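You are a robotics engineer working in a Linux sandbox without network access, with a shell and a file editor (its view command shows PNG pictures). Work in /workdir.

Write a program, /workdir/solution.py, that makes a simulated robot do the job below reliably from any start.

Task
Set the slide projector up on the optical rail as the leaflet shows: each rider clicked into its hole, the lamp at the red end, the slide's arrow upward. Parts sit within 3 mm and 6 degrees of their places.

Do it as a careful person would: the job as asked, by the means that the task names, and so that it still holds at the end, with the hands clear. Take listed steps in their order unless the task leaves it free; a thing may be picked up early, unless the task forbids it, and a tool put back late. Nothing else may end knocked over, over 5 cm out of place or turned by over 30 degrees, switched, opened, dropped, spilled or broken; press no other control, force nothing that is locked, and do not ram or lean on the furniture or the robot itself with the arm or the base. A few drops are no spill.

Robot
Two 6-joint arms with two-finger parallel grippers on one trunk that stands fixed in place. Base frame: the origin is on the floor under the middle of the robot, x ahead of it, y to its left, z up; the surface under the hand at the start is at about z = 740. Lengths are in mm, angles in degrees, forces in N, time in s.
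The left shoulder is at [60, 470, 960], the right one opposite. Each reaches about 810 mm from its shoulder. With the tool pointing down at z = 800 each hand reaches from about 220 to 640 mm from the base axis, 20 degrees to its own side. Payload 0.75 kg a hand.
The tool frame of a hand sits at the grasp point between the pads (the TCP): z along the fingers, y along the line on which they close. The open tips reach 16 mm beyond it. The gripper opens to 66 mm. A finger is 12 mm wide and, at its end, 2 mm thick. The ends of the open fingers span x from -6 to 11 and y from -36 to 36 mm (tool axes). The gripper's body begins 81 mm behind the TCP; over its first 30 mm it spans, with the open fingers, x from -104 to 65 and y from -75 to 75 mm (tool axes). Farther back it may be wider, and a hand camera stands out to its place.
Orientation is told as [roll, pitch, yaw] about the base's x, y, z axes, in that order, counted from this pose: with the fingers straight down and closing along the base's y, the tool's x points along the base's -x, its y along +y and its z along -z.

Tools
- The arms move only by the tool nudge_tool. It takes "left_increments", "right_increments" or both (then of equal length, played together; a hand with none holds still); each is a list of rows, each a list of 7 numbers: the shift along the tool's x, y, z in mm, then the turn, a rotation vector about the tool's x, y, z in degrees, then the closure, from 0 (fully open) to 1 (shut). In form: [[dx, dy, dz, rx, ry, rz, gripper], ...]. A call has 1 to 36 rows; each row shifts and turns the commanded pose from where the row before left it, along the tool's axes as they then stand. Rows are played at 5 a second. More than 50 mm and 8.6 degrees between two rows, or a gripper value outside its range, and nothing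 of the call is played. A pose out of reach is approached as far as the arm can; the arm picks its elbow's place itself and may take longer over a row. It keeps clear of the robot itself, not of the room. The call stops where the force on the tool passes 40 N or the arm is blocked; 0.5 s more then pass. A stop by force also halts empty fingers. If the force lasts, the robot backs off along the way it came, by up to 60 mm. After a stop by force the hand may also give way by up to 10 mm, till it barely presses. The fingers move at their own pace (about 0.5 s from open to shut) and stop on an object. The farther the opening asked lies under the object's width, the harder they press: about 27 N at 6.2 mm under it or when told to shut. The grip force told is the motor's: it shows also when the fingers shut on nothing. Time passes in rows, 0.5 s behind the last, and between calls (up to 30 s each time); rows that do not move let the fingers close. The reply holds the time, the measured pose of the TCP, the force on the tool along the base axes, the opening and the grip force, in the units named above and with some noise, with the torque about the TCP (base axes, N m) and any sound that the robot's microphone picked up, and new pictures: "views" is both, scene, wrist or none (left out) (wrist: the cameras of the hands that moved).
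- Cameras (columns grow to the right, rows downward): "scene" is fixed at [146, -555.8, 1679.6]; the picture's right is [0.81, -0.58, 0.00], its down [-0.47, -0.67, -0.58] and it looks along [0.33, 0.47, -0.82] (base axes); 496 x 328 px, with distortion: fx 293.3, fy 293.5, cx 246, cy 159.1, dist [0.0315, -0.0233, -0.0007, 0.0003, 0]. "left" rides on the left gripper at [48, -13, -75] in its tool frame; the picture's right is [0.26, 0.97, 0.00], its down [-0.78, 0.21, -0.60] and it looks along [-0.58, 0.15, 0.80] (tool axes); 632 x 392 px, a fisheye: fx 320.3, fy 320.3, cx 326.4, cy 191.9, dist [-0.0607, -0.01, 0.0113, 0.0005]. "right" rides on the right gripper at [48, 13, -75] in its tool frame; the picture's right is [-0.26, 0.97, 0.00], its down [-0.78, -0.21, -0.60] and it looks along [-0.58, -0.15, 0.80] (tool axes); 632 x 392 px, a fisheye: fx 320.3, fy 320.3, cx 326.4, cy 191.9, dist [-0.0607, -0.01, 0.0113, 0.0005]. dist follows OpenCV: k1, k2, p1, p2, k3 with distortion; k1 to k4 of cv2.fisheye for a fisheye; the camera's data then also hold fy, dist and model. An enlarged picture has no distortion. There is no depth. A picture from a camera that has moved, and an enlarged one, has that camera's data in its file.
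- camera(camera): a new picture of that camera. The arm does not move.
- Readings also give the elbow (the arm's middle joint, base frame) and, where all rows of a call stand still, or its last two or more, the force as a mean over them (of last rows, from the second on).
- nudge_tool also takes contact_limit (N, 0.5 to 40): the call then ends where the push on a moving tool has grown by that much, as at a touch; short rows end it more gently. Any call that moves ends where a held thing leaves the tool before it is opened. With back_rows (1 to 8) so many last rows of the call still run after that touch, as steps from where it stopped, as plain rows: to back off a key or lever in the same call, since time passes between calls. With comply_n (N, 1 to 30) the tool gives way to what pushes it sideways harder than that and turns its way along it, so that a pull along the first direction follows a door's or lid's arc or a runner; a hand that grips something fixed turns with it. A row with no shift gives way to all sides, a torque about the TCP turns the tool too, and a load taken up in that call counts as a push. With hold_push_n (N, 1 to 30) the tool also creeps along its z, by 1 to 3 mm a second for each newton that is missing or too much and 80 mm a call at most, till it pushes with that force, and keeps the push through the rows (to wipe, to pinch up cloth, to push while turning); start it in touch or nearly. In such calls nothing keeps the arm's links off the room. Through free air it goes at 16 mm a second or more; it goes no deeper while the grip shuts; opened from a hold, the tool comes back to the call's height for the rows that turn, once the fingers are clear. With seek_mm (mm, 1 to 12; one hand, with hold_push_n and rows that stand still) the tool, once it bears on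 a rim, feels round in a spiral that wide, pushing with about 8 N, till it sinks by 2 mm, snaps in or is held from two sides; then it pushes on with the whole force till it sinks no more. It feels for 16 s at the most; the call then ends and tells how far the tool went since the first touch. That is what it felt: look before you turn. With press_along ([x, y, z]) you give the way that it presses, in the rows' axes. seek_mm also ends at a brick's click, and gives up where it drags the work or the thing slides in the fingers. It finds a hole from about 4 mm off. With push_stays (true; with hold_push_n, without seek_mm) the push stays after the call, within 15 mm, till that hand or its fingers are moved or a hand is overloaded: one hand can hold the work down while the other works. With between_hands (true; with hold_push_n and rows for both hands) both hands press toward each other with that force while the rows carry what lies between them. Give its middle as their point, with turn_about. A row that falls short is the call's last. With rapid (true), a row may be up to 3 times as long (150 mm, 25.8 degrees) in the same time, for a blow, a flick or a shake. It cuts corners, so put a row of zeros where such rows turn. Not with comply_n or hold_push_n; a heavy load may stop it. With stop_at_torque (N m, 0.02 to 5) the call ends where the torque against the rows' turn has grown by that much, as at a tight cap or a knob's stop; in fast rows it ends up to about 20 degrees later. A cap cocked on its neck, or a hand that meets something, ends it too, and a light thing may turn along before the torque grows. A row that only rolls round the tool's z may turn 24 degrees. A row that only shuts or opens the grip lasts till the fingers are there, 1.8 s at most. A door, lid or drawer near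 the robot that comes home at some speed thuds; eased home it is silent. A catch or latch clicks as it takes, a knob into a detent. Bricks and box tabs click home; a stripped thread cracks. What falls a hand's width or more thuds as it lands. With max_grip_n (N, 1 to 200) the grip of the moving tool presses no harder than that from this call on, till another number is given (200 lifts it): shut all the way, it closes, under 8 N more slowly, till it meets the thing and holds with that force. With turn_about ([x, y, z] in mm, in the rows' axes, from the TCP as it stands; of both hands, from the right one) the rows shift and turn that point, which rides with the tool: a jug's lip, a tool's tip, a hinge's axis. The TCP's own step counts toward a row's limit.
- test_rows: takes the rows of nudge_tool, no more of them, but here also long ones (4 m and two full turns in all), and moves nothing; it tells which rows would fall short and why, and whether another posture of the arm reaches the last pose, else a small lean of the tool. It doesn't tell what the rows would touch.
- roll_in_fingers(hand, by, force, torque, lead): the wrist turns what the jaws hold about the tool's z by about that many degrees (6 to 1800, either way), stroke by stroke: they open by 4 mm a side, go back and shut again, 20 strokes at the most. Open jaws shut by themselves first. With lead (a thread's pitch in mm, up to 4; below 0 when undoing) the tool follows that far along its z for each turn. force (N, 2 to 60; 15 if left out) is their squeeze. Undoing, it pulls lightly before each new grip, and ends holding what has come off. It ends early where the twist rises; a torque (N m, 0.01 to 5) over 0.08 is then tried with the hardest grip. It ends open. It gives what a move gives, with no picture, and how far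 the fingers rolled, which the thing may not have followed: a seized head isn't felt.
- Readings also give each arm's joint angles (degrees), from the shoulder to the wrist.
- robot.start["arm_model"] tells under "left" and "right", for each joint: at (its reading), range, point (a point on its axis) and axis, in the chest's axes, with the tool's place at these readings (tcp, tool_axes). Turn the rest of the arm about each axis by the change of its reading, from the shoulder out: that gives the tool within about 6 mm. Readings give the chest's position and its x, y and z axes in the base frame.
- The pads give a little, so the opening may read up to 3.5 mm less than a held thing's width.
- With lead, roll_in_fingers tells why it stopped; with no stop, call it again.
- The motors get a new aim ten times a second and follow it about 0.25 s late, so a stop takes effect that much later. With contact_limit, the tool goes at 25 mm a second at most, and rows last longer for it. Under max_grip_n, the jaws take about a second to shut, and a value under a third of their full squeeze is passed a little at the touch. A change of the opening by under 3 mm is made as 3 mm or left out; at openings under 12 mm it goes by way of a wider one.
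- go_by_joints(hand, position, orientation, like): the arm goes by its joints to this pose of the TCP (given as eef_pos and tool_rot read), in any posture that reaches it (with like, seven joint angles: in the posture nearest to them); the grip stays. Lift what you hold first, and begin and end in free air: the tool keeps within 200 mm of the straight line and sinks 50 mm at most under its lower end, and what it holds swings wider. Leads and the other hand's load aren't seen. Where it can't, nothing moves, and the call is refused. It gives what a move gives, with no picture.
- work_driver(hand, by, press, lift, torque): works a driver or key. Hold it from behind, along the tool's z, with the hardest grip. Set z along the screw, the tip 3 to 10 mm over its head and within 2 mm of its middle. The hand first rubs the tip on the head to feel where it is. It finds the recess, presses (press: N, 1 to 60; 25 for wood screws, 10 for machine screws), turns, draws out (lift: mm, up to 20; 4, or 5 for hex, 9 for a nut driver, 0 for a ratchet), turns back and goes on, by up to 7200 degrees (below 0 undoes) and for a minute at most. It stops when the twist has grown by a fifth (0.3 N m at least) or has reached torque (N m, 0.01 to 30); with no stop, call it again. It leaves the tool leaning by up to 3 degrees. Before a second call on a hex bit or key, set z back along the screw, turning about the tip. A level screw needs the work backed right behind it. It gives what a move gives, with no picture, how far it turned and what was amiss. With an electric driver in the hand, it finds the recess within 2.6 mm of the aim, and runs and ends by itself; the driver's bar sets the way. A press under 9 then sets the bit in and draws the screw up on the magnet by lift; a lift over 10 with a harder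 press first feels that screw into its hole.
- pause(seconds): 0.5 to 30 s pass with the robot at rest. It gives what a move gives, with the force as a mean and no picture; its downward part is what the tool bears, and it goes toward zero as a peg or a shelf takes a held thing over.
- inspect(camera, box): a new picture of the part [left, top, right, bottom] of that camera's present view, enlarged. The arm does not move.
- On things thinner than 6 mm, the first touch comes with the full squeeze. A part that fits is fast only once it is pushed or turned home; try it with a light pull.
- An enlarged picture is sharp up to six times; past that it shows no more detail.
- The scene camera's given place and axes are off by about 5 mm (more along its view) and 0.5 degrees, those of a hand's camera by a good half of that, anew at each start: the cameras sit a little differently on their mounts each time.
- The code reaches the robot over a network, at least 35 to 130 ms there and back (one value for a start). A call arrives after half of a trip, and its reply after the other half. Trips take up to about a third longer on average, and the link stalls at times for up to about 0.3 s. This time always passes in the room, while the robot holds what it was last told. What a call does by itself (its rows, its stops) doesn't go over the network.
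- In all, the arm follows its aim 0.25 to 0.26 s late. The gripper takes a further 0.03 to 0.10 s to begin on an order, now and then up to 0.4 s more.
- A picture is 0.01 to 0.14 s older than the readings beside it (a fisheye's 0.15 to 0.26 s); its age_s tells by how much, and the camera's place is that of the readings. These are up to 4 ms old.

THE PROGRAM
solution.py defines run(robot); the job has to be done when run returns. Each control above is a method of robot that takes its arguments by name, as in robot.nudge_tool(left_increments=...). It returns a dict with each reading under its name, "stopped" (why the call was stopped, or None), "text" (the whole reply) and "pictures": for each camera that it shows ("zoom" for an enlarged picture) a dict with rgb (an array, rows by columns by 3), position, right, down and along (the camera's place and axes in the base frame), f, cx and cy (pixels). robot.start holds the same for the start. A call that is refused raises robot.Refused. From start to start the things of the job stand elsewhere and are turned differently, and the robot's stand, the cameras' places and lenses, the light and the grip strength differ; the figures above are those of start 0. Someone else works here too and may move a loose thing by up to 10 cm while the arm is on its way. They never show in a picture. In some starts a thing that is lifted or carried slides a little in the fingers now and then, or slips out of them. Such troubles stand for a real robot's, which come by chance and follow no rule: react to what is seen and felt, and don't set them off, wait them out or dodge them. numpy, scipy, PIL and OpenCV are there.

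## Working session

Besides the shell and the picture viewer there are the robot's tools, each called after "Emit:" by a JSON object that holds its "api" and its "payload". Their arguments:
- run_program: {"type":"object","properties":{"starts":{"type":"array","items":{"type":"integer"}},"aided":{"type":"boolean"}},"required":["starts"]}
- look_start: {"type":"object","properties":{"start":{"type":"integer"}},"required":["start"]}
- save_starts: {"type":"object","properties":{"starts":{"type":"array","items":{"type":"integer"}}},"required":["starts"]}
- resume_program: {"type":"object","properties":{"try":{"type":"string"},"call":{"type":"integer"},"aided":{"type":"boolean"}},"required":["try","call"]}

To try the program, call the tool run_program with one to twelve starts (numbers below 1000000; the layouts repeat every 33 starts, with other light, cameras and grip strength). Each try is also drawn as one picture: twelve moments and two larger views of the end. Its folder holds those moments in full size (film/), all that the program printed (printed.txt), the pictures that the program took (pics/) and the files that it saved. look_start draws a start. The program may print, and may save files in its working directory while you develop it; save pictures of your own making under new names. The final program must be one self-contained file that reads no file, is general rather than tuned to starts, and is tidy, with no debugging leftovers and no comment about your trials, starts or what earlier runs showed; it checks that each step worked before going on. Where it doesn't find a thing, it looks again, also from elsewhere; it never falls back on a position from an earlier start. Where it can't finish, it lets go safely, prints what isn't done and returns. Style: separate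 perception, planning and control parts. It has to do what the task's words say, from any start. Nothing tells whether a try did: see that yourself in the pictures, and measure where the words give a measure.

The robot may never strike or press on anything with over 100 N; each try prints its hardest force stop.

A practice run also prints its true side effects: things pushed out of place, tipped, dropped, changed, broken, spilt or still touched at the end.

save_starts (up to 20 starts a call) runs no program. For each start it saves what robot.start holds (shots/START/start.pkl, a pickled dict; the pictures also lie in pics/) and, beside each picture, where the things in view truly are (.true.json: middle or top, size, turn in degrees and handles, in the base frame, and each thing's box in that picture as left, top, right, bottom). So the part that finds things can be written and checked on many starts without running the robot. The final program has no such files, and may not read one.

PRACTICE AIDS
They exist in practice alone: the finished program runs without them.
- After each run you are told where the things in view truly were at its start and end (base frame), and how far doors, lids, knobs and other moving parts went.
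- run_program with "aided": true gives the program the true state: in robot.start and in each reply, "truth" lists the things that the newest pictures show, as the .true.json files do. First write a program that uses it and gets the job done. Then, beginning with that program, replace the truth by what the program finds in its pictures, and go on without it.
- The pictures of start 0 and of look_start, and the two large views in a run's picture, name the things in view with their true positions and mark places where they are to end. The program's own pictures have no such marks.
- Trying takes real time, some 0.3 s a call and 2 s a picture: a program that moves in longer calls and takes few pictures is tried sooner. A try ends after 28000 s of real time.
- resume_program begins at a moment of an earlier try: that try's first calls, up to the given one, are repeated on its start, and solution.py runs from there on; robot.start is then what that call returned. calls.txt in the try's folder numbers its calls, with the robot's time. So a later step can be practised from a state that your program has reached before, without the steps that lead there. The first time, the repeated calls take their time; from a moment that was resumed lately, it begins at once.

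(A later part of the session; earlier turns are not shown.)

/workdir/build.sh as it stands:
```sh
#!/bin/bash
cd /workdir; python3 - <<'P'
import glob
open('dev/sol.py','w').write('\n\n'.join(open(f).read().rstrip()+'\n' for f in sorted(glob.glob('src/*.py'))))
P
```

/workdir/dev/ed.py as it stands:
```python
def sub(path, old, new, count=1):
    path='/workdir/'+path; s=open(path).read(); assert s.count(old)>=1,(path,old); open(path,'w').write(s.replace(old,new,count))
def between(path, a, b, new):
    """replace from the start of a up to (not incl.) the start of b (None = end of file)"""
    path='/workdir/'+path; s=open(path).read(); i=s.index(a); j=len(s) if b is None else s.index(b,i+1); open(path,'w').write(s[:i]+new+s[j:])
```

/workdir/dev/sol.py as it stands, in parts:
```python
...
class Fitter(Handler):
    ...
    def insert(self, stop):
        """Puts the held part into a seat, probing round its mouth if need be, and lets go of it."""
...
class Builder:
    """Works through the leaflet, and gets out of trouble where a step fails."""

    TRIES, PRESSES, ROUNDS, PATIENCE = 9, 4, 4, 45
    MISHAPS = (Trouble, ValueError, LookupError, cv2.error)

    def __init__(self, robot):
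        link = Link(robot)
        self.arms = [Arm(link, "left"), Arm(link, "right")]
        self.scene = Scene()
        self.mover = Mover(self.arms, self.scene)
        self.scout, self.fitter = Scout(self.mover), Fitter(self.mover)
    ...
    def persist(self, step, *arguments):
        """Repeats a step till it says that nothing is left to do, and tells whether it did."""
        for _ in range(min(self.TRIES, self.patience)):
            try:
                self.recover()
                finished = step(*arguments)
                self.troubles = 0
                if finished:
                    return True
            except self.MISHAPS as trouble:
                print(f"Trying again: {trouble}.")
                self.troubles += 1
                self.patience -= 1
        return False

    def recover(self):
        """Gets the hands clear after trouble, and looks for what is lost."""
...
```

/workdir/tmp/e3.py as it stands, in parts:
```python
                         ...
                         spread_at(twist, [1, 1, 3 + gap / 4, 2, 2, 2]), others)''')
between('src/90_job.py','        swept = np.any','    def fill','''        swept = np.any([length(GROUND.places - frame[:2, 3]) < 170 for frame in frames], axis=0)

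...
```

```bash
cd /workdir; ./build.sh; diff keep/solution_048.py dev/sol.py
```

```text
193a194
>     Without creases, only the edges that make its silhouette are looked for.
196c197,198
<     def __init__(self, boxes, marks=(), spacing=4.0):
---
>     def __init__(self, boxes, marks=(), spacing=4.0, creases=True):
>         self.creases = creases
280c282
<         shows = (facing[1] > 0.03) & ((facing[0] < 0.03) | (facing[0] > 0.1))
---
>         shows = (facing[1] > 0.03) & ((facing[0] < 0.03) | (facing[0] > 0.1) & self.creases)
343c345,348
< SCREEN_SHAPE = Shape([block(6, 14, 34, 46, 0.7, "black"), block(2.1, 45, 40, 112, 0.7, "white")] + PEG)
---
> SCREEN_BOXES = [block(6, 14, 34, 46, 0.7, "black"), block(2.1, 45, 40, 112, 0.7, "white")] + PEG
> SCREEN_SHAPE = Shape(SCREEN_BOXES)
> # Seen edge on from close above, the plate's top fills most of the picture, so it counts fourfold.
> SCREEN_EDGE_ON = Shape(SCREEN_BOXES + 3 * [block(2.1, 45, 110, 112, 0.7, "white")], creases=False)
1004a1010,1024
> def find_plate(view, expected, pads, others):
>     """The belief in the screen, held by its plate, and its pose.
> 
>     It is seen almost edge on, so only its lying flat between the pads tells how far down it is.
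>     """
>     down, held, found = -pads[2, :3] * [1, 0, 1], inverse(pads) @ expected, []
>     held = pose(swing(held[:3, 0] * np.sign(held[1, 0]), EY)) @ held
>     for slide in (0, -10, 8, 16, 24, 32):
>         flat = shift(*slide * down - held[1, 3] * EY) @ held
>         fit = view.match(SCREEN_EDGE_ON, pads @ flat, spread_at(flat, [2, 0.25, 4, 0.3, 3, 0.3]), others)
>         askew = abs((inverse(pads) @ fit.frame)[1, 3])
>         found.append((belief(view, SCREEN, fit, others) - 0.03 * bool(found) - 0.05 * askew, fit.frame))
>     return max(found, key=lambda entry: entry[0])
> 
> 
1006a1027,1028
>     if kind is SCREEN and width < 6 and (plate := find_plate(view, expected, pads, others))[0] > LIKELY:
>         return plate
```

```bash
cd /workdir; python3 - <<'E'
import sys; sys.path.insert(0,'dev')
from ed import sub
sub('src/90_job.py','TRIES, PRESSES, ROUNDS, PATIENCE = 9, 4, 4, 45','STEPS, TRIES, PRESSES, ROUNDS, PATIENCE = 20, 9, 4, 4, 45')
sub('src/90_job.py','''        for _ in range(min(self.TRIES, self.patience)):
            try:
                self.recover()''','''        least = max(self.patience - self.TRIES, 0)
        for _ in range(self.STEPS):
            if self.patience == least:
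                break
            try:
                self.recover()''')
E
./build.sh; python3 dev/flake.py; cp dev/sol.py solution.py; cp dev/sol.py keep/solution_049.py; wc -l solution.py
```

```text
unused ['_']
unknown attrs ['Refused', 'accumulate', 'as_matrix', 'as_rotvec', 'sliding_window_view', 'stride_tricks', 'suppress']
unused local stop_costs {'row'}
long lines [] lines 2561
2561 solution.py
```

Emit:
{"api": "run_program", "payload": {"starts": [316,317,318,319,320,321,322,323,324,325,326,327]}}

```text
start 316: the program ran to its end; ended at 858 s after 665 calls; force stops 0; side effects: none; picture: runs/051_start316/film.png
truly, at the start (base frame, mm): optical rail middle [413.0, -39.0, 757.0], turned 84.0 degrees; green lamp house middle [440.0, 553.0, 767.0], turned -42.0 degrees; black mount holder middle [553.0, 217.0, 787.0], turned -90.0 degrees; black mount holder middle [553.0, 292.0, 787.0], turned -90.0 degrees; black mount holder middle [553.0, -277.0, 787.0], turned -90.0 degrees; white screen middle [538.0, -432.0, 805.0], turned -90.0 degrees; yellow filter middle [553.0, 372.0, 774.0], turned -90.0 degrees; blue condenser lens middle [363.0, -432.0, 774.0], turned -90.0 degrees; orange arrow slide middle [363.0, -352.0, 774.0], turned -90.0 degrees; red projection lens middle [513.0, -352.0, 774.0], turned -90.0 degrees; grey rider middle [319.0, 175.0, 768.0], turned 103.0 degrees; grey rider middle [390.0, 169.0, 765.0], turned -175.0 degrees; grey rider middle [364.0, 287.0, 768.0], turned 179.0 degrees; grey rider middle [274.0, -285.0, 763.0], turned 85.0 degrees; grey rider middle [472.0, -283.0, 768.0], turned 96.0 degrees; left optics parts board middle [453.0, 292.0, 753.0], turned -90.0 degrees
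truly, at the end (base frame, mm): optical rail middle [351.0, -63.0, 757.0], turned -89.0 degrees; green lamp house middle [349.0, 70.0, 826.0], turned -89.0 degrees; black mount holder middle [350.0, -45.0, 818.0], turned -90.0 degrees; black mount holder middle [350.0, 6.0, 818.0], turned -90.0 degrees; black mount holder middle [352.0, -108.0, 818.0], turned -89.0 degrees; white screen middle [354.0, -207.0, 836.0], turned -90.0 degrees; yellow filter middle [349.0, 50.0, 847.0], turned -89.0 degrees; blue condenser lens middle [350.0, 7.0, 847.0], turned -90.0 degrees; orange arrow slide middle [350.0, -45.0, 847.0], turned -90.0 degrees; red projection lens middle [353.0, -108.0, 847.0], turned -89.0 degrees; grey rider middle [349.0, 71.0, 781.0], turned 91.0 degrees; grey rider middle [351.0, -45.0, 781.0], turned -90.0 degrees; grey rider middle [350.0, 6.0, 781.0], turned 91.0 degrees; grey rider middle [352.0, -108.0, 781.0], turned 92.0 degrees; grey rider middle [354.0, -206.0, 781.0], turned 90.0 degrees; right optics parts board middle [454.0, -352.0, 753.0], turned -90.0 degrees
Trying again: the rail is not where it was.
The projector is set up.

start 317: the program ran to its end; ended at 962 s after 713 calls; force stops 0; side effects: none; picture: runs/051_start317/film.png
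truly, at the start (base frame, mm): optical rail middle [500.0, 14.0, 757.0], turned -80.0 degrees; green lamp house middle [636.0, 526.0, 767.0], turned 56.0 degrees; black mount holder middle [594.0, 282.0, 787.0], turned -86.0 degrees; black mount holder middle [589.0, 357.0, 787.0], turned -86.0 degrees; black mount holder middle [622.0, -255.0, 787.0], turned -83.0 degrees; white screen middle [625.0, -411.0, 805.0], turned -83.0 degrees; yellow filter middle [583.0, 437.0, 774.0], turned -86.0 degrees; blue condenser lens middle [451.0, -431.0, 774.0], turned -83.0 degrees; orange arrow slide middle [442.0, -352.0, 774.0], turned -83.0 degrees; red projection lens middle [591.0, -334.0, 774.0], turned -83.0 degrees; grey rider middle [353.0, 148.0, 759.0], turned -32.0 degrees; grey rider middle [426.0, 279.0, 768.0], turned -89.0 degrees; grey rider middle [370.0, 326.0, 768.0], turned -86.0 degrees; grey rider middle [407.0, -318.0, 768.0], turned 82.0 degrees; grey rider middle [477.0, -245.0, 768.0], turned 122.0 degrees; left optics parts board middle [489.0, 350.0, 753.0], turned -86.0 degrees
truly, at the end (base frame, mm): optical rail middle [393.0, -73.0, 757.0], turned -89.0 degrees; green lamp house middle [391.0, 61.0, 826.0], turned -90.0 degrees; black mount holder middle [393.0, -55.0, 818.0], turned -89.0 degrees; black mount holder middle [392.0, -3.0, 818.0], turned -90.0 degrees; black mount holder middle [394.0, -117.0, 818.0], turned -89.0 degrees; white screen middle [396.0, -216.0, 836.0], turned -89.0 degrees; yellow filter middle [391.0, 41.0, 847.0], turned -89.0 degrees; blue condenser lens middle [392.0, -3.0, 847.0], turned -90.0 degrees; orange arrow slide middle [394.0, -55.0, 847.0], turned -89.0 degrees; red projection lens middle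 [395.0, -116.0, 847.0], turned -89.0 degrees; grey rider middle [392.0, -3.0, 781.0], turned 91.0 degrees; grey rider middle [393.0, -55.0, 781.0], turned 91.0 degrees; grey rider middle [390.0, 62.0, 781.0], turned -90.0 degrees; grey rider middle [396.0, -216.0, 781.0], turned 91.0 degrees; grey rider middle [394.0, -118.0, 781.0], turned 91.0 degrees; left optics parts board middle [489.0, 350.0, 753.0], turned -86.0 degrees
Trying again: the rail is not where it was.
Trying again: the left arm fell short of its aim: stopped in row 9 (left hand): the held thing left the tool; the commanded pose is now the measured one.
The projector is set up.

start 318: the program ran to its end; ended at 947 s after 733 calls; force stops 0; side effects: none; picture: runs/051_start318/film.png
truly, at the start (base frame, mm): optical rail middle [525.0, 11.0, 757.0], turned 13.0 degrees; green lamp house middle [573.0, 249.0, 776.0], turned -68.0 degrees; black mount holder middle [643.0, 294.0, 787.0], turned -90.0 degrees; black mount holder middle [642.0, 369.0, 787.0], turned -90.0 degrees; black mount holder middle [695.0, -271.0, 787.0], turned -93.0 degrees; white screen middle [671.0, -424.0, 805.0], turned -93.0 degrees; yellow filter middle [642.0, 449.0, 774.0], turned -90.0 degrees; blue condenser lens middle [496.0, -414.0, 774.0], turned -93.0 degrees; orange arrow slide middle [501.0, -334.0, 774.0], turned -93.0 degrees; red projection lens middle [650.0, -343.0, 774.0], turned -93.0 degrees; grey rider middle [431.0, 222.0, 764.0], turned -125.0 degrees; grey rider middle [469.0, 330.0, 768.0], turned -109.0 degrees; grey rider middle [383.0, 388.0, 765.0], turned 93.0 degrees; grey rider middle [429.0, -146.0, 759.0], turned -127.0 degrees; grey rider middle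 [565.0, -231.0, 768.0], turned -23.0 degrees; left optics parts board middle [542.0, 369.0, 753.0], turned -90.0 degrees
truly, at the end (base frame, mm): optical rail middle [418.0, -45.0, 757.0], turned -91.0 degrees; green lamp house middle [420.0, 88.0, 826.0], turned -91.0 degrees; black mount holder middle [418.0, -28.0, 818.0], turned -91.0 degrees; black mount holder middle [419.0, 24.0, 818.0], turned -90.0 degrees; black mount holder middle [417.0, -91.0, 818.0], turned -90.0 degrees; white screen middle [416.0, -189.0, 837.0], turned -91.0 degrees; yellow filter middle [419.0, 69.0, 847.0], turned -92.0 degrees; blue condenser lens middle [419.0, 24.0, 847.0], turned -90.0 degrees; orange arrow slide middle [418.0, -28.0, 847.0], turned -91.0 degrees; red projection lens middle [417.0, -91.0, 847.0], turned -90.0 degrees; grey rider middle [419.0, 24.0, 781.0], turned -90.0 degrees; grey rider middle [420.0, 89.0, 781.0], turned -91.0 degrees; grey rider middle [418.0, -28.0, 781.0], turned -90.0 degrees; grey rider middle [416.0, -189.0, 782.0], turned -91.0 degrees; grey rider middle [417.0, -91.0, 781.0], turned -90.0 degrees; left optics parts board middle [542.0, 369.0, 753.0], turned -90.0 degrees
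The projector is set up.

start 319: the program ran to its end; ended at 918 s after 702 calls; force stops 0; side effects: none; picture: runs/051_start319/film.png
truly, at the start (base frame, mm): optical rail middle [455.0, -20.0, 757.0], turned -95.0 degrees; green lamp house middle [632.0, 567.0, 767.0], turned 77.0 degrees; black mount holder middle [553.0, 217.0, 787.0], turned -90.0 degrees; black mount holder middle [553.0, 292.0, 787.0], turned -90.0 degrees; black mount holder middle [570.0, -311.0, 787.0], turned -89.0 degrees; white screen middle [557.0, -466.0, 805.0], turned -89.0 degrees; yellow filter middle [553.0, 372.0, 774.0], turned -90.0 degrees; blue condenser lens middle [382.0, -468.0, 774.0], turned -89.0 degrees; orange arrow slide middle [381.0, -388.0, 774.0], turned -89.0 degrees; red projection lens middle [531.0, -386.0, 774.0], turned -89.0 degrees; grey rider middle [322.0, 158.0, 763.0], turned -157.0 degrees; grey rider middle [443.0, 211.0, 768.0], turned -14.0 degrees; grey rider middle [379.0, 257.0, 768.0], turned 79.0 degrees; grey rider middle [327.0, -319.0, 768.0], turned 128.0 degrees; grey rider middle [454.0, -264.0, 765.0], turned 163.0 degrees; left optics parts board middle [453.0, 292.0, 753.0], turned -90.0 degrees
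truly, at the end (base frame, mm): optical rail middle [351.0, -94.0, 757.0], turned -90.0 degrees; green lamp house middle [351.0, 39.0, 826.0], turned -89.0 degrees; black mount holder middle [351.0, -77.0, 818.0], turned -91.0 degrees; black mount holder middle [351.0, -25.0, 818.0], turned -89.0 degrees; black mount holder middle [351.0, -139.0, 818.0], turned -91.0 degrees; white screen middle [351.0, -237.0, 836.0], turned -90.0 degrees; yellow filter middle [352.0, 19.0, 847.0], turned -89.0 degrees; blue condenser lens middle [352.0, -24.0, 847.0], turned -89.0 degrees; orange arrow slide middle [351.0, -77.0, 847.0], turned -91.0 degrees; red projection lens middle [352.0, -139.0, 847.0], turned -91.0 degrees; grey rider middle [351.0, -77.0, 781.0], turned -91.0 degrees; grey rider middle [351.0, -25.0, 781.0], turned -89.0 degrees; grey rider middle [351.0, 40.0, 781.0], turned 91.0 degrees; grey rider middle [351.0, -140.0, 781.0], turned 89.0 degrees; grey rider middle [351.0, -238.0, 781.0], turned 91.0 degrees; right optics parts board middle [474.0, -387.0, 753.0], turned -89.0 degrees
The projector is set up.

start 320: the program ran to its end; ended at 1246 s after 948 calls; force stops 0; side effects: none; picture: runs/051_start320/film.png
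truly, at the start (base frame, mm): optical rail middle [539.0, 40.0, 757.0], turned -132.0 degrees; green lamp house middle [768.0, 321.0, 767.0], turned -161.0 degrees; black mount holder middle [640.0, 274.0, 787.0], turned -93.0 degrees; black mount holder middle [645.0, 349.0, 787.0], turned -93.0 degrees; black mount holder middle [653.0, -227.0, 787.0], turned -90.0 degrees; white screen middle [638.0, -382.0, 805.0], turned -90.0 degrees; yellow filter middle [650.0, 428.0, 774.0], turned -93.0 degrees; blue condenser lens middle [463.0, -382.0, 774.0], turned -90.0 degrees; red projection lens middle [613.0, -302.0, 774.0], turned -90.0 degrees; grey rider middle [364.0, 346.0, 759.0], turned -6.0 degrees; grey rider middle [475.0, 278.0, 768.0], turned 61.0 degrees; grey rider middle [390.0, 439.0, 765.0], turned 112.0 degrees; grey rider middle [435.0, -156.0, 763.0], turned -108.0 degrees; grey rider middle [565.0, -219.0, 768.0], turned 39.0 degrees; left optics parts board middle [545.0, 355.0, 753.0], turned -93.0 degrees; right optics parts board middle [553.0, -302.0, 753.0], turned -90.0 degrees
truly, at the end (base frame, mm): optical rail middle [422.0, -23.0, 757.0], turned -93.0 degrees; green lamp house middle [428.0, 110.0, 826.0], turned -93.0 degrees; black mount holder middle [422.0, -5.0, 818.0], turned 87.0 degrees; black mount holder middle [425.0, 46.0, 818.0], turned -93.0 degrees; black mount holder middle [419.0, -69.0, 818.0], turned -93.0 degrees; white screen middle [414.0, -167.0, 836.0], turned -93.0 degrees; yellow filter middle [427.0, 90.0, 847.0], turned -93.0 degrees; blue condenser lens middle [425.0, 46.0, 847.0], turned -93.0 degrees; orange arrow slide middle [422.0, -5.0, 847.0], turned -93.0 degrees; red projection lens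 middle [420.0, -68.0, 847.0], turned -93.0 degrees; grey rider middle [425.0, 46.0, 781.0], turned -93.0 degrees; grey rider middle [429.0, 111.0, 781.0], turned 88.0 degrees; grey rider middle [422.0, -6.0, 781.0], turned -92.0 degrees; grey rider middle [419.0, -69.0, 781.0], turned -93.0 degrees; grey rider middle [414.0, -167.0, 781.0], turned 87.0 degrees; left optics parts board middle [552.0, 354.0, 753.0], turned -94.0 degrees
Trying again: the rider at station 3 is not in its seat.
Trying again: the right arm fell short of its aim: stopped in row 2 (right hand): the held thing left the tool; the commanded pose is now the measured one.
Trying again: the left arm fell short of its aim: stopped in row 5 (left hand): the held thing left the tool; the commanded pose is now the measured one.
Trying again: the left arm fell short of its aim: stopped in row 1 (left hand): the held thing left the tool; the commanded pose is now the measured one.
Trying again: the holder is not where it was.
The projector is set up.

start 321: the program ran to its end; ended at 811 s after 613 calls; force stops 0; side effects: none; picture: runs/051_start321/film.png
truly, at the start (base frame, mm): optical rail middle [537.0, 11.0, 757.0], turned -84.0 degrees; green lamp house middle [427.0, 460.0, 795.0], turned -111.0 degrees; black mount holder middle [591.0, 282.0, 787.0], turned -92.0 degrees; black mount holder middle [593.0, 357.0, 787.0], turned -92.0 degrees; black mount holder middle [603.0, -227.0, 787.0], turned -90.0 degrees; white screen middle [588.0, -382.0, 805.0], turned -90.0 degrees; yellow filter middle [596.0, 437.0, 774.0], turned -92.0 degrees; blue condenser lens middle [413.0, -382.0, 774.0], turned -90.0 degrees; orange arrow slide middle [413.0, -302.0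, 774.0], turned -90.0 degrees; red projection lens middle [563.0, -302.0, 774.0], turned -90.0 degrees; grey rider middle [387.0, 186.0, 759.0], turned -180.0 degrees; grey rider middle [484.0, 289.0, 768.0], turned -93.0 degrees; grey rider middle [311.0, 349.0, 759.0], turned 2.0 degrees; grey rider middle [323.0, -241.0, 763.0], turned 45.0 degrees; grey rider middle [445.0, -251.0, 768.0], turned 91.0 degrees; left optics parts board middle [493.0, 360.0, 753.0], turned -92.0 degrees
truly, at the end (base frame, mm): optical rail middle [403.0, -6.0, 757.0], turned -90.0 degrees; green lamp house middle [402.0, 128.0, 826.0], turned -91.0 degrees; black mount holder middle [403.0, 12.0, 818.0], turned -90.0 degrees; black mount holder middle [402.0, 64.0, 818.0], turned -90.0 degrees; black mount holder middle [403.0, -51.0, 818.0], turned -90.0 degrees; white screen middle [402.0, -150.0, 836.0], turned -90.0 degrees; yellow filter middle [402.0, 107.0, 847.0], turned -91.0 degrees; blue condenser lens middle [401.0, 65.0, 847.0], turned -90.0 degrees; orange arrow slide middle [403.0, 12.0, 847.0], turned -90.0 degrees; red projection lens middle [404.0, -52.0, 847.0], turned -90.0 degrees; grey rider middle [403.0, 12.0, 781.0], turned -90.0 degrees; grey rider middle [402.0, 129.0, 781.0], turned -90.0 degrees; grey rider middle [402.0, 64.0, 781.0], turned 89.0 degrees; grey rider middle [403.0, -149.0, 781.0], turned 90.0 degrees; grey rider middle [403.0, -51.0, 781.0], turned 90.0 degrees; left optics parts board middle [500.0, 359.0, 753.0], turned -92.0 degrees
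The projector is set up.

start 322: the program ran to its end; ended at 827 s after 642 calls; force stops 0; side effects: none; picture: runs/051_start322/film.png
truly, at the start (base frame, mm): optical rail middle [471.0, 64.0, 757.0], turned 160.0 degrees; green lamp house middle [360.0, 487.0, 770.0], turned 88.0 degrees; black mount holder middle [590.0, 253.0, 787.0], turned -92.0 degrees; black mount holder middle [592.0, 328.0, 787.0], turned -92.0 degrees; black mount holder middle [603.0, -227.0, 787.0], turned -90.0 degrees; white screen middle [588.0, -382.0, 805.0], turned -90.0 degrees; yellow filter middle [595.0, 407.0, 774.0], turned -92.0 degrees; blue condenser lens middle [413.0, -382.0, 774.0], turned -90.0 degrees; orange arrow slide middle [413.0, -302.0, 774.0], turned -90.0 degrees; red projection lens middle [563.0, -302.0, 774.0], turned -90.0 degrees; grey rider middle [389.0, 228.0, 768.0], turned 56.0 degrees; grey rider middle [510.0, 270.0, 768.0], turned 141.0 degrees; grey rider middle [329.0, 393.0, 763.0], turned -108.0 degrees; grey rider middle [369.0, -147.0, 759.0], turned 65.0 degrees; grey rider middle [480.0, -231.0, 768.0], turned 19.0 degrees; left optics parts board middle [493.0, 331.0, 753.0], turned -92.0 degrees
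truly, at the end (base frame, mm): optical rail middle [382.0, -9.0, 757.0], turned -91.0 degrees; green lamp house middle [383.0, 124.0, 826.0], turned -91.0 degrees; black mount holder middle [383.0, 60.0, 818.0], turned -92.0 degrees; black mount holder middle [383.0, 8.0, 818.0], turned -91.0 degrees; black mount holder middle [382.0, -55.0, 818.0], turned -92.0 degrees; white screen middle [381.0, -153.0, 836.0], turned -91.0 degrees; yellow filter middle [383.0, 104.0, 847.0], turned -91.0 degrees; blue condenser lens middle [383.0, 60.0, 847.0], turned -92.0 degrees; orange arrow slide middle [383.0, 8.0, 847.0], turned -91.0 degrees; red projection lens middle [382.0, -55.0, 847.0], turned -92.0 degrees; grey rider middle [384.0, 125.0, 781.0], turned 89.0 degrees; grey rider middle [383.0, 8.0, 781.0], turned 89.0 degrees; grey rider middle [383.0, 60.0, 781.0], turned -92.0 degrees; grey rider middle [382.0, -55.0, 781.0], turned 89.0 degrees; grey rider middle [381.0, -153.0, 781.0], turned 90.0 degrees; left optics parts board middle [497.0, 329.0, 753.0], turned -92.0 degrees
The projector is set up.

start 323: the program ran to its end; ended at 893 s after 707 calls; force stops 1, the hardest at 41 N; side effects: none; picture: runs/051_start323/film.png
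truly, at the start (base frame, mm): optical rail middle [487.0, 5.0, 757.0], turned 51.0 degrees; green lamp house middle [475.0, 459.0, 776.0], turned 81.0 degrees; black mount holder middle [583.0, 247.0, 787.0], turned -93.0 degrees; black mount holder middle [587.0, 322.0, 787.0], turned -93.0 degrees; black mount holder middle [603.0, -227.0, 787.0], turned -90.0 degrees; white screen middle [588.0, -382.0, 805.0], turned -90.0 degrees; yellow filter middle [591.0, 402.0, 774.0], turned -93.0 degrees; blue condenser lens middle [413.0, -382.0, 774.0], turned -90.0 degrees; orange arrow slide middle [413.0, -302.0, 774.0], turned -90.0 degrees; red projection lens middle [563.0, -302.0, 774.0], turned -90.0 degrees; grey rider middle [377.0, 216.0, 768.0], turned -43.0 degrees; grey rider middle [446.0, 214.0, 768.0], turned -123.0 degrees; grey rider middle [373.0, 401.0, 768.0], turned -94.0 degrees; grey rider middle [363.0, -251.0, 768.0], turned 101.0 degrees; grey rider middle [432.0, -200.0, 768.0], turned 93.0 degrees; left optics parts board middle [487.0, 327.0, 753.0], turned -93.0 degrees
truly, at the end (base frame, mm): optical rail middle [395.0, -30.0, 757.0], turned -89.0 degrees; green lamp house middle [393.0, 103.0, 826.0], turned -89.0 degrees; black mount holder middle [394.0, 39.0, 818.0], turned -90.0 degrees; black mount holder middle [395.0, -13.0, 818.0], turned -88.0 degrees; black mount holder middle [396.0, -76.0, 818.0], turned -90.0 degrees; white screen middle [397.0, -173.0, 836.0], turned -89.0 degrees; yellow filter middle [393.0, 84.0, 847.0], turned -90.0 degrees; blue condenser lens middle [395.0, 40.0, 847.0], turned -90.0 degrees; orange arrow slide middle [395.0, -13.0, 847.0], turned -88.0 degrees; red projection lens middle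 [396.0, -76.0, 847.0], turned -90.0 degrees; grey rider middle [394.0, 39.0, 781.0], turned -89.0 degrees; grey rider middle [393.0, 104.0, 781.0], turned -89.0 degrees; grey rider middle [395.0, -13.0, 781.0], turned -88.0 degrees; grey rider middle [397.0, -174.0, 781.0], turned 92.0 degrees; grey rider middle [396.0, -76.0, 781.0], turned 91.0 degrees; right optics parts board middle [503.0, -303.0, 753.0], turned -90.0 degrees
Trying again: the left arm fell short of its aim: stopped in row 4 (left hand): the force on the tool passed its limit at 41 N (the readings are from after the stop); the commanded pose is now the measured one.
The projector is set up.

start 324: the program ran to its end; ended at 743 s after 599 calls; force stops 0; side effects: none; picture: runs/051_start324/film.png
truly, at the start (base frame, mm): optical rail middle [472.0, 7.0, 757.0], turned -92.0 degrees; green lamp house middle [577.0, 510.0, 769.0], turned 42.0 degrees; black mount holder middle [603.0, 267.0, 787.0], turned -90.0 degrees; black mount holder middle [603.0, 342.0, 787.0], turned -90.0 degrees; black mount holder middle [594.0, -273.0, 787.0], turned -91.0 degrees; white screen middle [577.0, -428.0, 805.0], turned -91.0 degrees; yellow filter middle [603.0, 422.0, 774.0], turned -90.0 degrees; blue condenser lens middle [402.0, -425.0, 774.0], turned -91.0 degrees; orange arrow slide middle [403.0, -345.0, 774.0], turned -91.0 degrees; red projection lens middle [553.0, -347.0, 774.0], turned -91.0 degrees; grey rider middle [364.0, 212.0, 763.0], turned 35.0 degrees; grey rider middle [506.0, 263.0, 768.0], turned 127.0 degrees; grey rider middle [430.0, 283.0, 768.0], turned -52.0 degrees; grey rider middle [327.0, -232.0, 763.0], turned 74.0 degrees; grey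 rider middle [443.0, -273.0, 768.0], turned -179.0 degrees; left optics parts board middle [503.0, 342.0, 753.0], turned -90.0 degrees
truly, at the end (base frame, mm): optical rail middle [383.0, -58.0, 757.0], turned -91.0 degrees; green lamp house middle [386.0, 75.0, 826.0], turned -91.0 degrees; black mount holder middle [384.0, -41.0, 818.0], turned -91.0 degrees; black mount holder middle [384.0, 11.0, 818.0], turned -91.0 degrees; black mount holder middle [383.0, -104.0, 818.0], turned -91.0 degrees; white screen middle [380.0, -200.0, 837.0], turned -91.0 degrees; yellow filter middle [385.0, 55.0, 847.0], turned -90.0 degrees; blue condenser lens middle [384.0, 11.0, 847.0], turned -91.0 degrees; orange arrow slide middle [384.0, -40.0, 847.0], turned -91.0 degrees; red projection lens middle [383.0, -104.0, 847.0], turned -91.0 degrees; grey rider middle [384.0, -41.0, 781.0], turned 90.0 degrees; grey rider middle [384.0, 11.0, 781.0], turned 90.0 degrees; grey rider middle [386.0, 76.0, 781.0], turned -90.0 degrees; grey rider middle [383.0, -104.0, 781.0], turned 89.0 degrees; grey rider middle [381.0, -202.0, 782.0], turned -91.0 degrees; right optics parts board middle [493.0, -346.0, 753.0], turned -91.0 degrees
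The projector is set up.

start 325: the program ran to its end; ended at 817 s after 652 calls; force stops 0; side effects: none; picture: runs/051_start325/film.png
truly, at the start (base frame, mm): optical rail middle [470.0, -30.0, 757.0], turned -96.0 degrees; green lamp house middle [476.0, 545.0, 767.0], turned 113.0 degrees; black mount holder middle [525.0, 209.0, 787.0], turned -91.0 degrees; black mount holder middle [526.0, 284.0, 787.0], turned -91.0 degrees; black mount holder middle [549.0, -284.0, 787.0], turned -93.0 degrees; white screen middle [526.0, -438.0, 805.0], turned -93.0 degrees; yellow filter middle [527.0, 364.0, 774.0], turned -91.0 degrees; blue condenser lens middle [351.0, -429.0, 774.0], turned -93.0 degrees; orange arrow slide middle [355.0, -349.0, 774.0], turned -93.0 degrees; red projection lens middle [505.0, -357.0, 774.0], turned -93.0 degrees; grey rider middle [328.0, 219.0, 768.0], turned -71.0 degrees; grey rider middle [450.0, 182.0, 768.0], turned 82.0 degrees; grey rider middle [316.0, 285.0, 768.0], turned 157.0 degrees; grey rider middle [280.0, -262.0, 763.0], turned 126.0 degrees; grey rider middle [393.0, -262.0, 768.0], turned 5.0 degrees; left optics parts board middle [426.0, 285.0, 753.0], turned -91.0 degrees
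truly, at the end (base frame, mm): optical rail middle [357.0, -72.0, 757.0], turned -91.0 degrees; green lamp house middle [358.0, 61.0, 826.0], turned -91.0 degrees; black mount holder middle [357.0, -55.0, 818.0], turned -92.0 degrees; black mount holder middle [358.0, -3.0, 818.0], turned -92.0 degrees; black mount holder middle [356.0, -118.0, 818.0], turned -92.0 degrees; white screen middle [355.0, -216.0, 836.0], turned -91.0 degrees; yellow filter middle [358.0, 41.0, 847.0], turned -91.0 degrees; blue condenser lens middle [358.0, -2.0, 847.0], turned -92.0 degrees; orange arrow slide middle [356.0, -55.0, 847.0], turned -92.0 degrees; red projection lens middle [356.0, -117.0, 847.0], turned -92.0 degrees; grey rider middle [357.0, -55.0, 781.0], turned -91.0 degrees; grey rider middle [359.0, 62.0, 781.0], turned 90.0 degrees; grey rider middle [358.0, -3.0, 781.0], turned 89.0 degrees; grey rider middle [355.0, -216.0, 781.0], turned 89.0 degrees; grey rider middle [356.0, -118.0, 781.0], turned 89.0 degrees; right optics parts board middle [446.0, -352.0, 753.0], turned -93.0 degrees
The projector is set up.

start 326: the program ran to its end; ended at 1301 s after 888 calls; force stops 0; side effects: none; picture: runs/051_start326/film.png
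truly, at the start (base frame, mm): optical rail middle [474.0, -94.0, 757.0], turned 173.0 degrees; green lamp house middle [467.0, 286.0, 776.0], turned 79.0 degrees; black mount holder middle [592.0, 146.0, 787.0], turned -93.0 degrees; black mount holder middle [596.0, 220.0, 787.0], turned -93.0 degrees; black mount holder middle [603.0, -327.0, 787.0], turned -90.0 degrees; white screen middle [588.0, -482.0, 805.0], turned -90.0 degrees; yellow filter middle [600.0, 300.0, 774.0], turned -93.0 degrees; blue condenser lens middle [413.0, -482.0, 774.0], turned -90.0 degrees; orange arrow slide middle [413.0, -402.0, 774.0], turned -90.0 degrees; red projection lens middle [563.0, -402.0, 774.0], turned -90.0 degrees; grey rider middle [388.0, 92.0, 763.0], turned 29.0 degrees; grey rider middle [498.0, 51.0, 759.0], turned -129.0 degrees; grey rider middle [350.0, 184.0, 768.0], turned 152.0 degrees; grey rider middle [318.0, -357.0, 759.0], turned 91.0 degrees; grey rider middle [496.0, -288.0, 768.0], turned -143.0 degrees; left optics parts board middle [496.0, 226.0, 753.0], turned -93.0 degrees
truly, at the end (base frame, mm): optical rail middle [396.0, -128.0, 757.0], turned -92.0 degrees; green lamp house middle [400.0, 6.0, 826.0], turned -93.0 degrees; black mount holder middle [396.0, -110.0, 818.0], turned -92.0 degrees; black mount holder middle [399.0, -58.0, 818.0], turned -93.0 degrees; black mount holder middle [395.0, -173.0, 818.0], turned -92.0 degrees; white screen middle [392.0, -271.0, 836.0], turned -92.0 degrees; yellow filter middle [399.0, -14.0, 847.0], turned -92.0 degrees; blue condenser lens middle [399.0, -57.0, 847.0], turned -93.0 degrees; red projection lens middle [395.0, -172.0, 847.0], turned -92.0 degrees; grey rider middle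 [399.0, -58.0, 781.0], turned 88.0 degrees; grey rider middle [401.0, 7.0, 781.0], turned -92.0 degrees; grey rider middle [392.0, -271.0, 781.0], turned 87.0 degrees; grey rider middle [395.0, -173.0, 781.0], turned -92.0 degrees; right optics parts board middle [507.0, -402.0, 753.0], turned -90.0 degrees; left optics parts board middle [497.0, 225.0, 753.0], turned -93.0 degrees
Trying again: the rider at station 2 is not in its seat.
Trying again: the rider at station 3 is not in its seat.
The projector is set up.

start 327: the program ran to its end; ended at 989 s after 745 calls; force stops 0; side effects: none; picture: runs/051_start327/film.png
truly, at the start (base frame, mm): optical rail middle [428.0, 67.0, 757.0], turned 1.0 degrees; green lamp house middle [544.0, 643.0, 767.0], turned -121.0 degrees; black mount holder middle [548.0, 256.0, 787.0], turned -88.0 degrees; black mount holder middle [546.0, 331.0, 787.0], turned -88.0 degrees; black mount holder middle [585.0, -263.0, 787.0], turned -92.0 degrees; white screen middle [565.0, -417.0, 805.0], turned -92.0 degrees; yellow filter middle [542.0, 411.0, 774.0], turned -88.0 degrees; blue condenser lens middle [391.0, -412.0, 774.0], turned -92.0 degrees; orange arrow slide middle [393.0, -332.0, 774.0], turned -92.0 degrees; red projection lens middle [543.0, -337.0, 774.0], turned -92.0 degrees; grey rider middle [347.0, 173.0, 763.0], turned -121.0 degrees; grey rider middle [469.0, 175.0, 759.0], turned 158.0 degrees; grey rider middle [326.0, 307.0, 768.0], turned -88.0 degrees; grey rider middle [333.0, -134.0, 759.0], turned -34.0 degrees; grey rider middle [506.0, -278.0, 768.0], turned -3.0 degrees; left optics parts board middle [446.0, 327.0, 753.0], turned -88.0 degrees
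truly, at the end (base frame, mm): optical rail middle [354.0, -58.0, 757.0], turned -89.0 degrees; green lamp house middle [351.0, 76.0, 826.0], turned -89.0 degrees; black mount holder middle [353.0, -40.0, 818.0], turned -89.0 degrees; black mount holder middle [352.0, 12.0, 818.0], turned -89.0 degrees; black mount holder middle [355.0, -103.0, 818.0], turned -89.0 degrees; white screen middle [356.0, -201.0, 836.0], turned -88.0 degrees; yellow filter middle [351.0, 56.0, 847.0], turned -89.0 degrees; blue condenser lens middle [353.0, 12.0, 847.0], turned -89.0 degrees; orange arrow slide middle [353.0, -40.0, 847.0], turned -89.0 degrees; red projection lens middle [355.0, -102.0, 847.0], turned -89.0 degrees; grey rider middle [352.0, 12.0, 781.0], turned -88.0 degrees; grey rider middle [353.0, -40.0, 781.0], turned 91.0 degrees; grey rider middle [351.0, 77.0, 781.0], turned -89.0 degrees; grey rider middle [354.0, -103.0, 781.0], turned -89.0 degrees; grey rider middle [356.0, -201.0, 781.0], turned -88.0 degrees; left optics parts board middle [447.0, 326.0, 753.0], turned -88.0 degrees
Trying again: the rider is not where it was.
The projector is set up.
```

```bash
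cd /workdir; ls runs | tail -14; cat dev/arrow.py; python3 dev/arrow.py '051*'; ls -la tmp/arrow*.png; df -h . | tail -1
```

```text
048_start314
048_start315
051_start316
051_start317
051_start318
051_start319
051_start320
051_start321
051_start322
051_start323
051_start324
051_start325
051_start326
051_start327
"""For plain runs: of the last zoom pictures, the one with most orange in the middle, turned upright."""
import sys,glob,json,cv2,numpy as np
ims=[]
for d in sorted(glob.glob(f'/workdir/runs/{sys.argv[1]}')):
    best=None
    for f in sorted(glob.glob(d+'/pics/*_zoom.png'),key=lambda s:int(s.split('/')[-1].split('_')[0]))[-7:]:
        im=cv2.imread(f); h=cv2.cvtColor(im,cv2.COLOR_BGR2HSV); H,W=im.shape[:2]
        c=json.load(open(f[:-3]+'json'))
        up=np.array([c['right'][2],c['down'][2]])
        ims_=(im,up,f)
        if best is None: best=[]
        best.append(ims_)
    row=[]
    for im,up,f in (best or [])[-int(sys.argv[2]) if len(sys.argv)>2 else -5:]:
        H,W=im.shape[:2]
        M=cv2.getRotationMatrix2D((W/2,H/2),np.degrees(np.arctan2(up[0],-up[1])),330/max(H,W)); M[:,2]+=np.array([125,130])-[W/2,H/2]
        t=cv2.warpAffine(im,M,(250,260)); cv2.putText(t,d[-3:]+' '+f.split('/')[-1][:4],(3,15),0,.5,(0,255,255)); row.append(t)
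    if row: ims.append(np.hstack(row))
for k in range(0,len(ims),4):
    cv2.imwrite(f'/workdir/tmp/arrow{k//4}.png',np.vstack(ims[k:k+4]))
print(len(ims))
12
-rw-r--r-- 1 agent agent 1810184 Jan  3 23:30 tmp/arrow0.png
-rw-r--r-- 1 agent agent 1843948 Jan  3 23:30 tmp/arrow1.png
-rw-r--r-- 1 agent agent 1775695 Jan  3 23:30 tmp/arrow2.png
/dev/vda        252G  9.0G   73G  11% /
```

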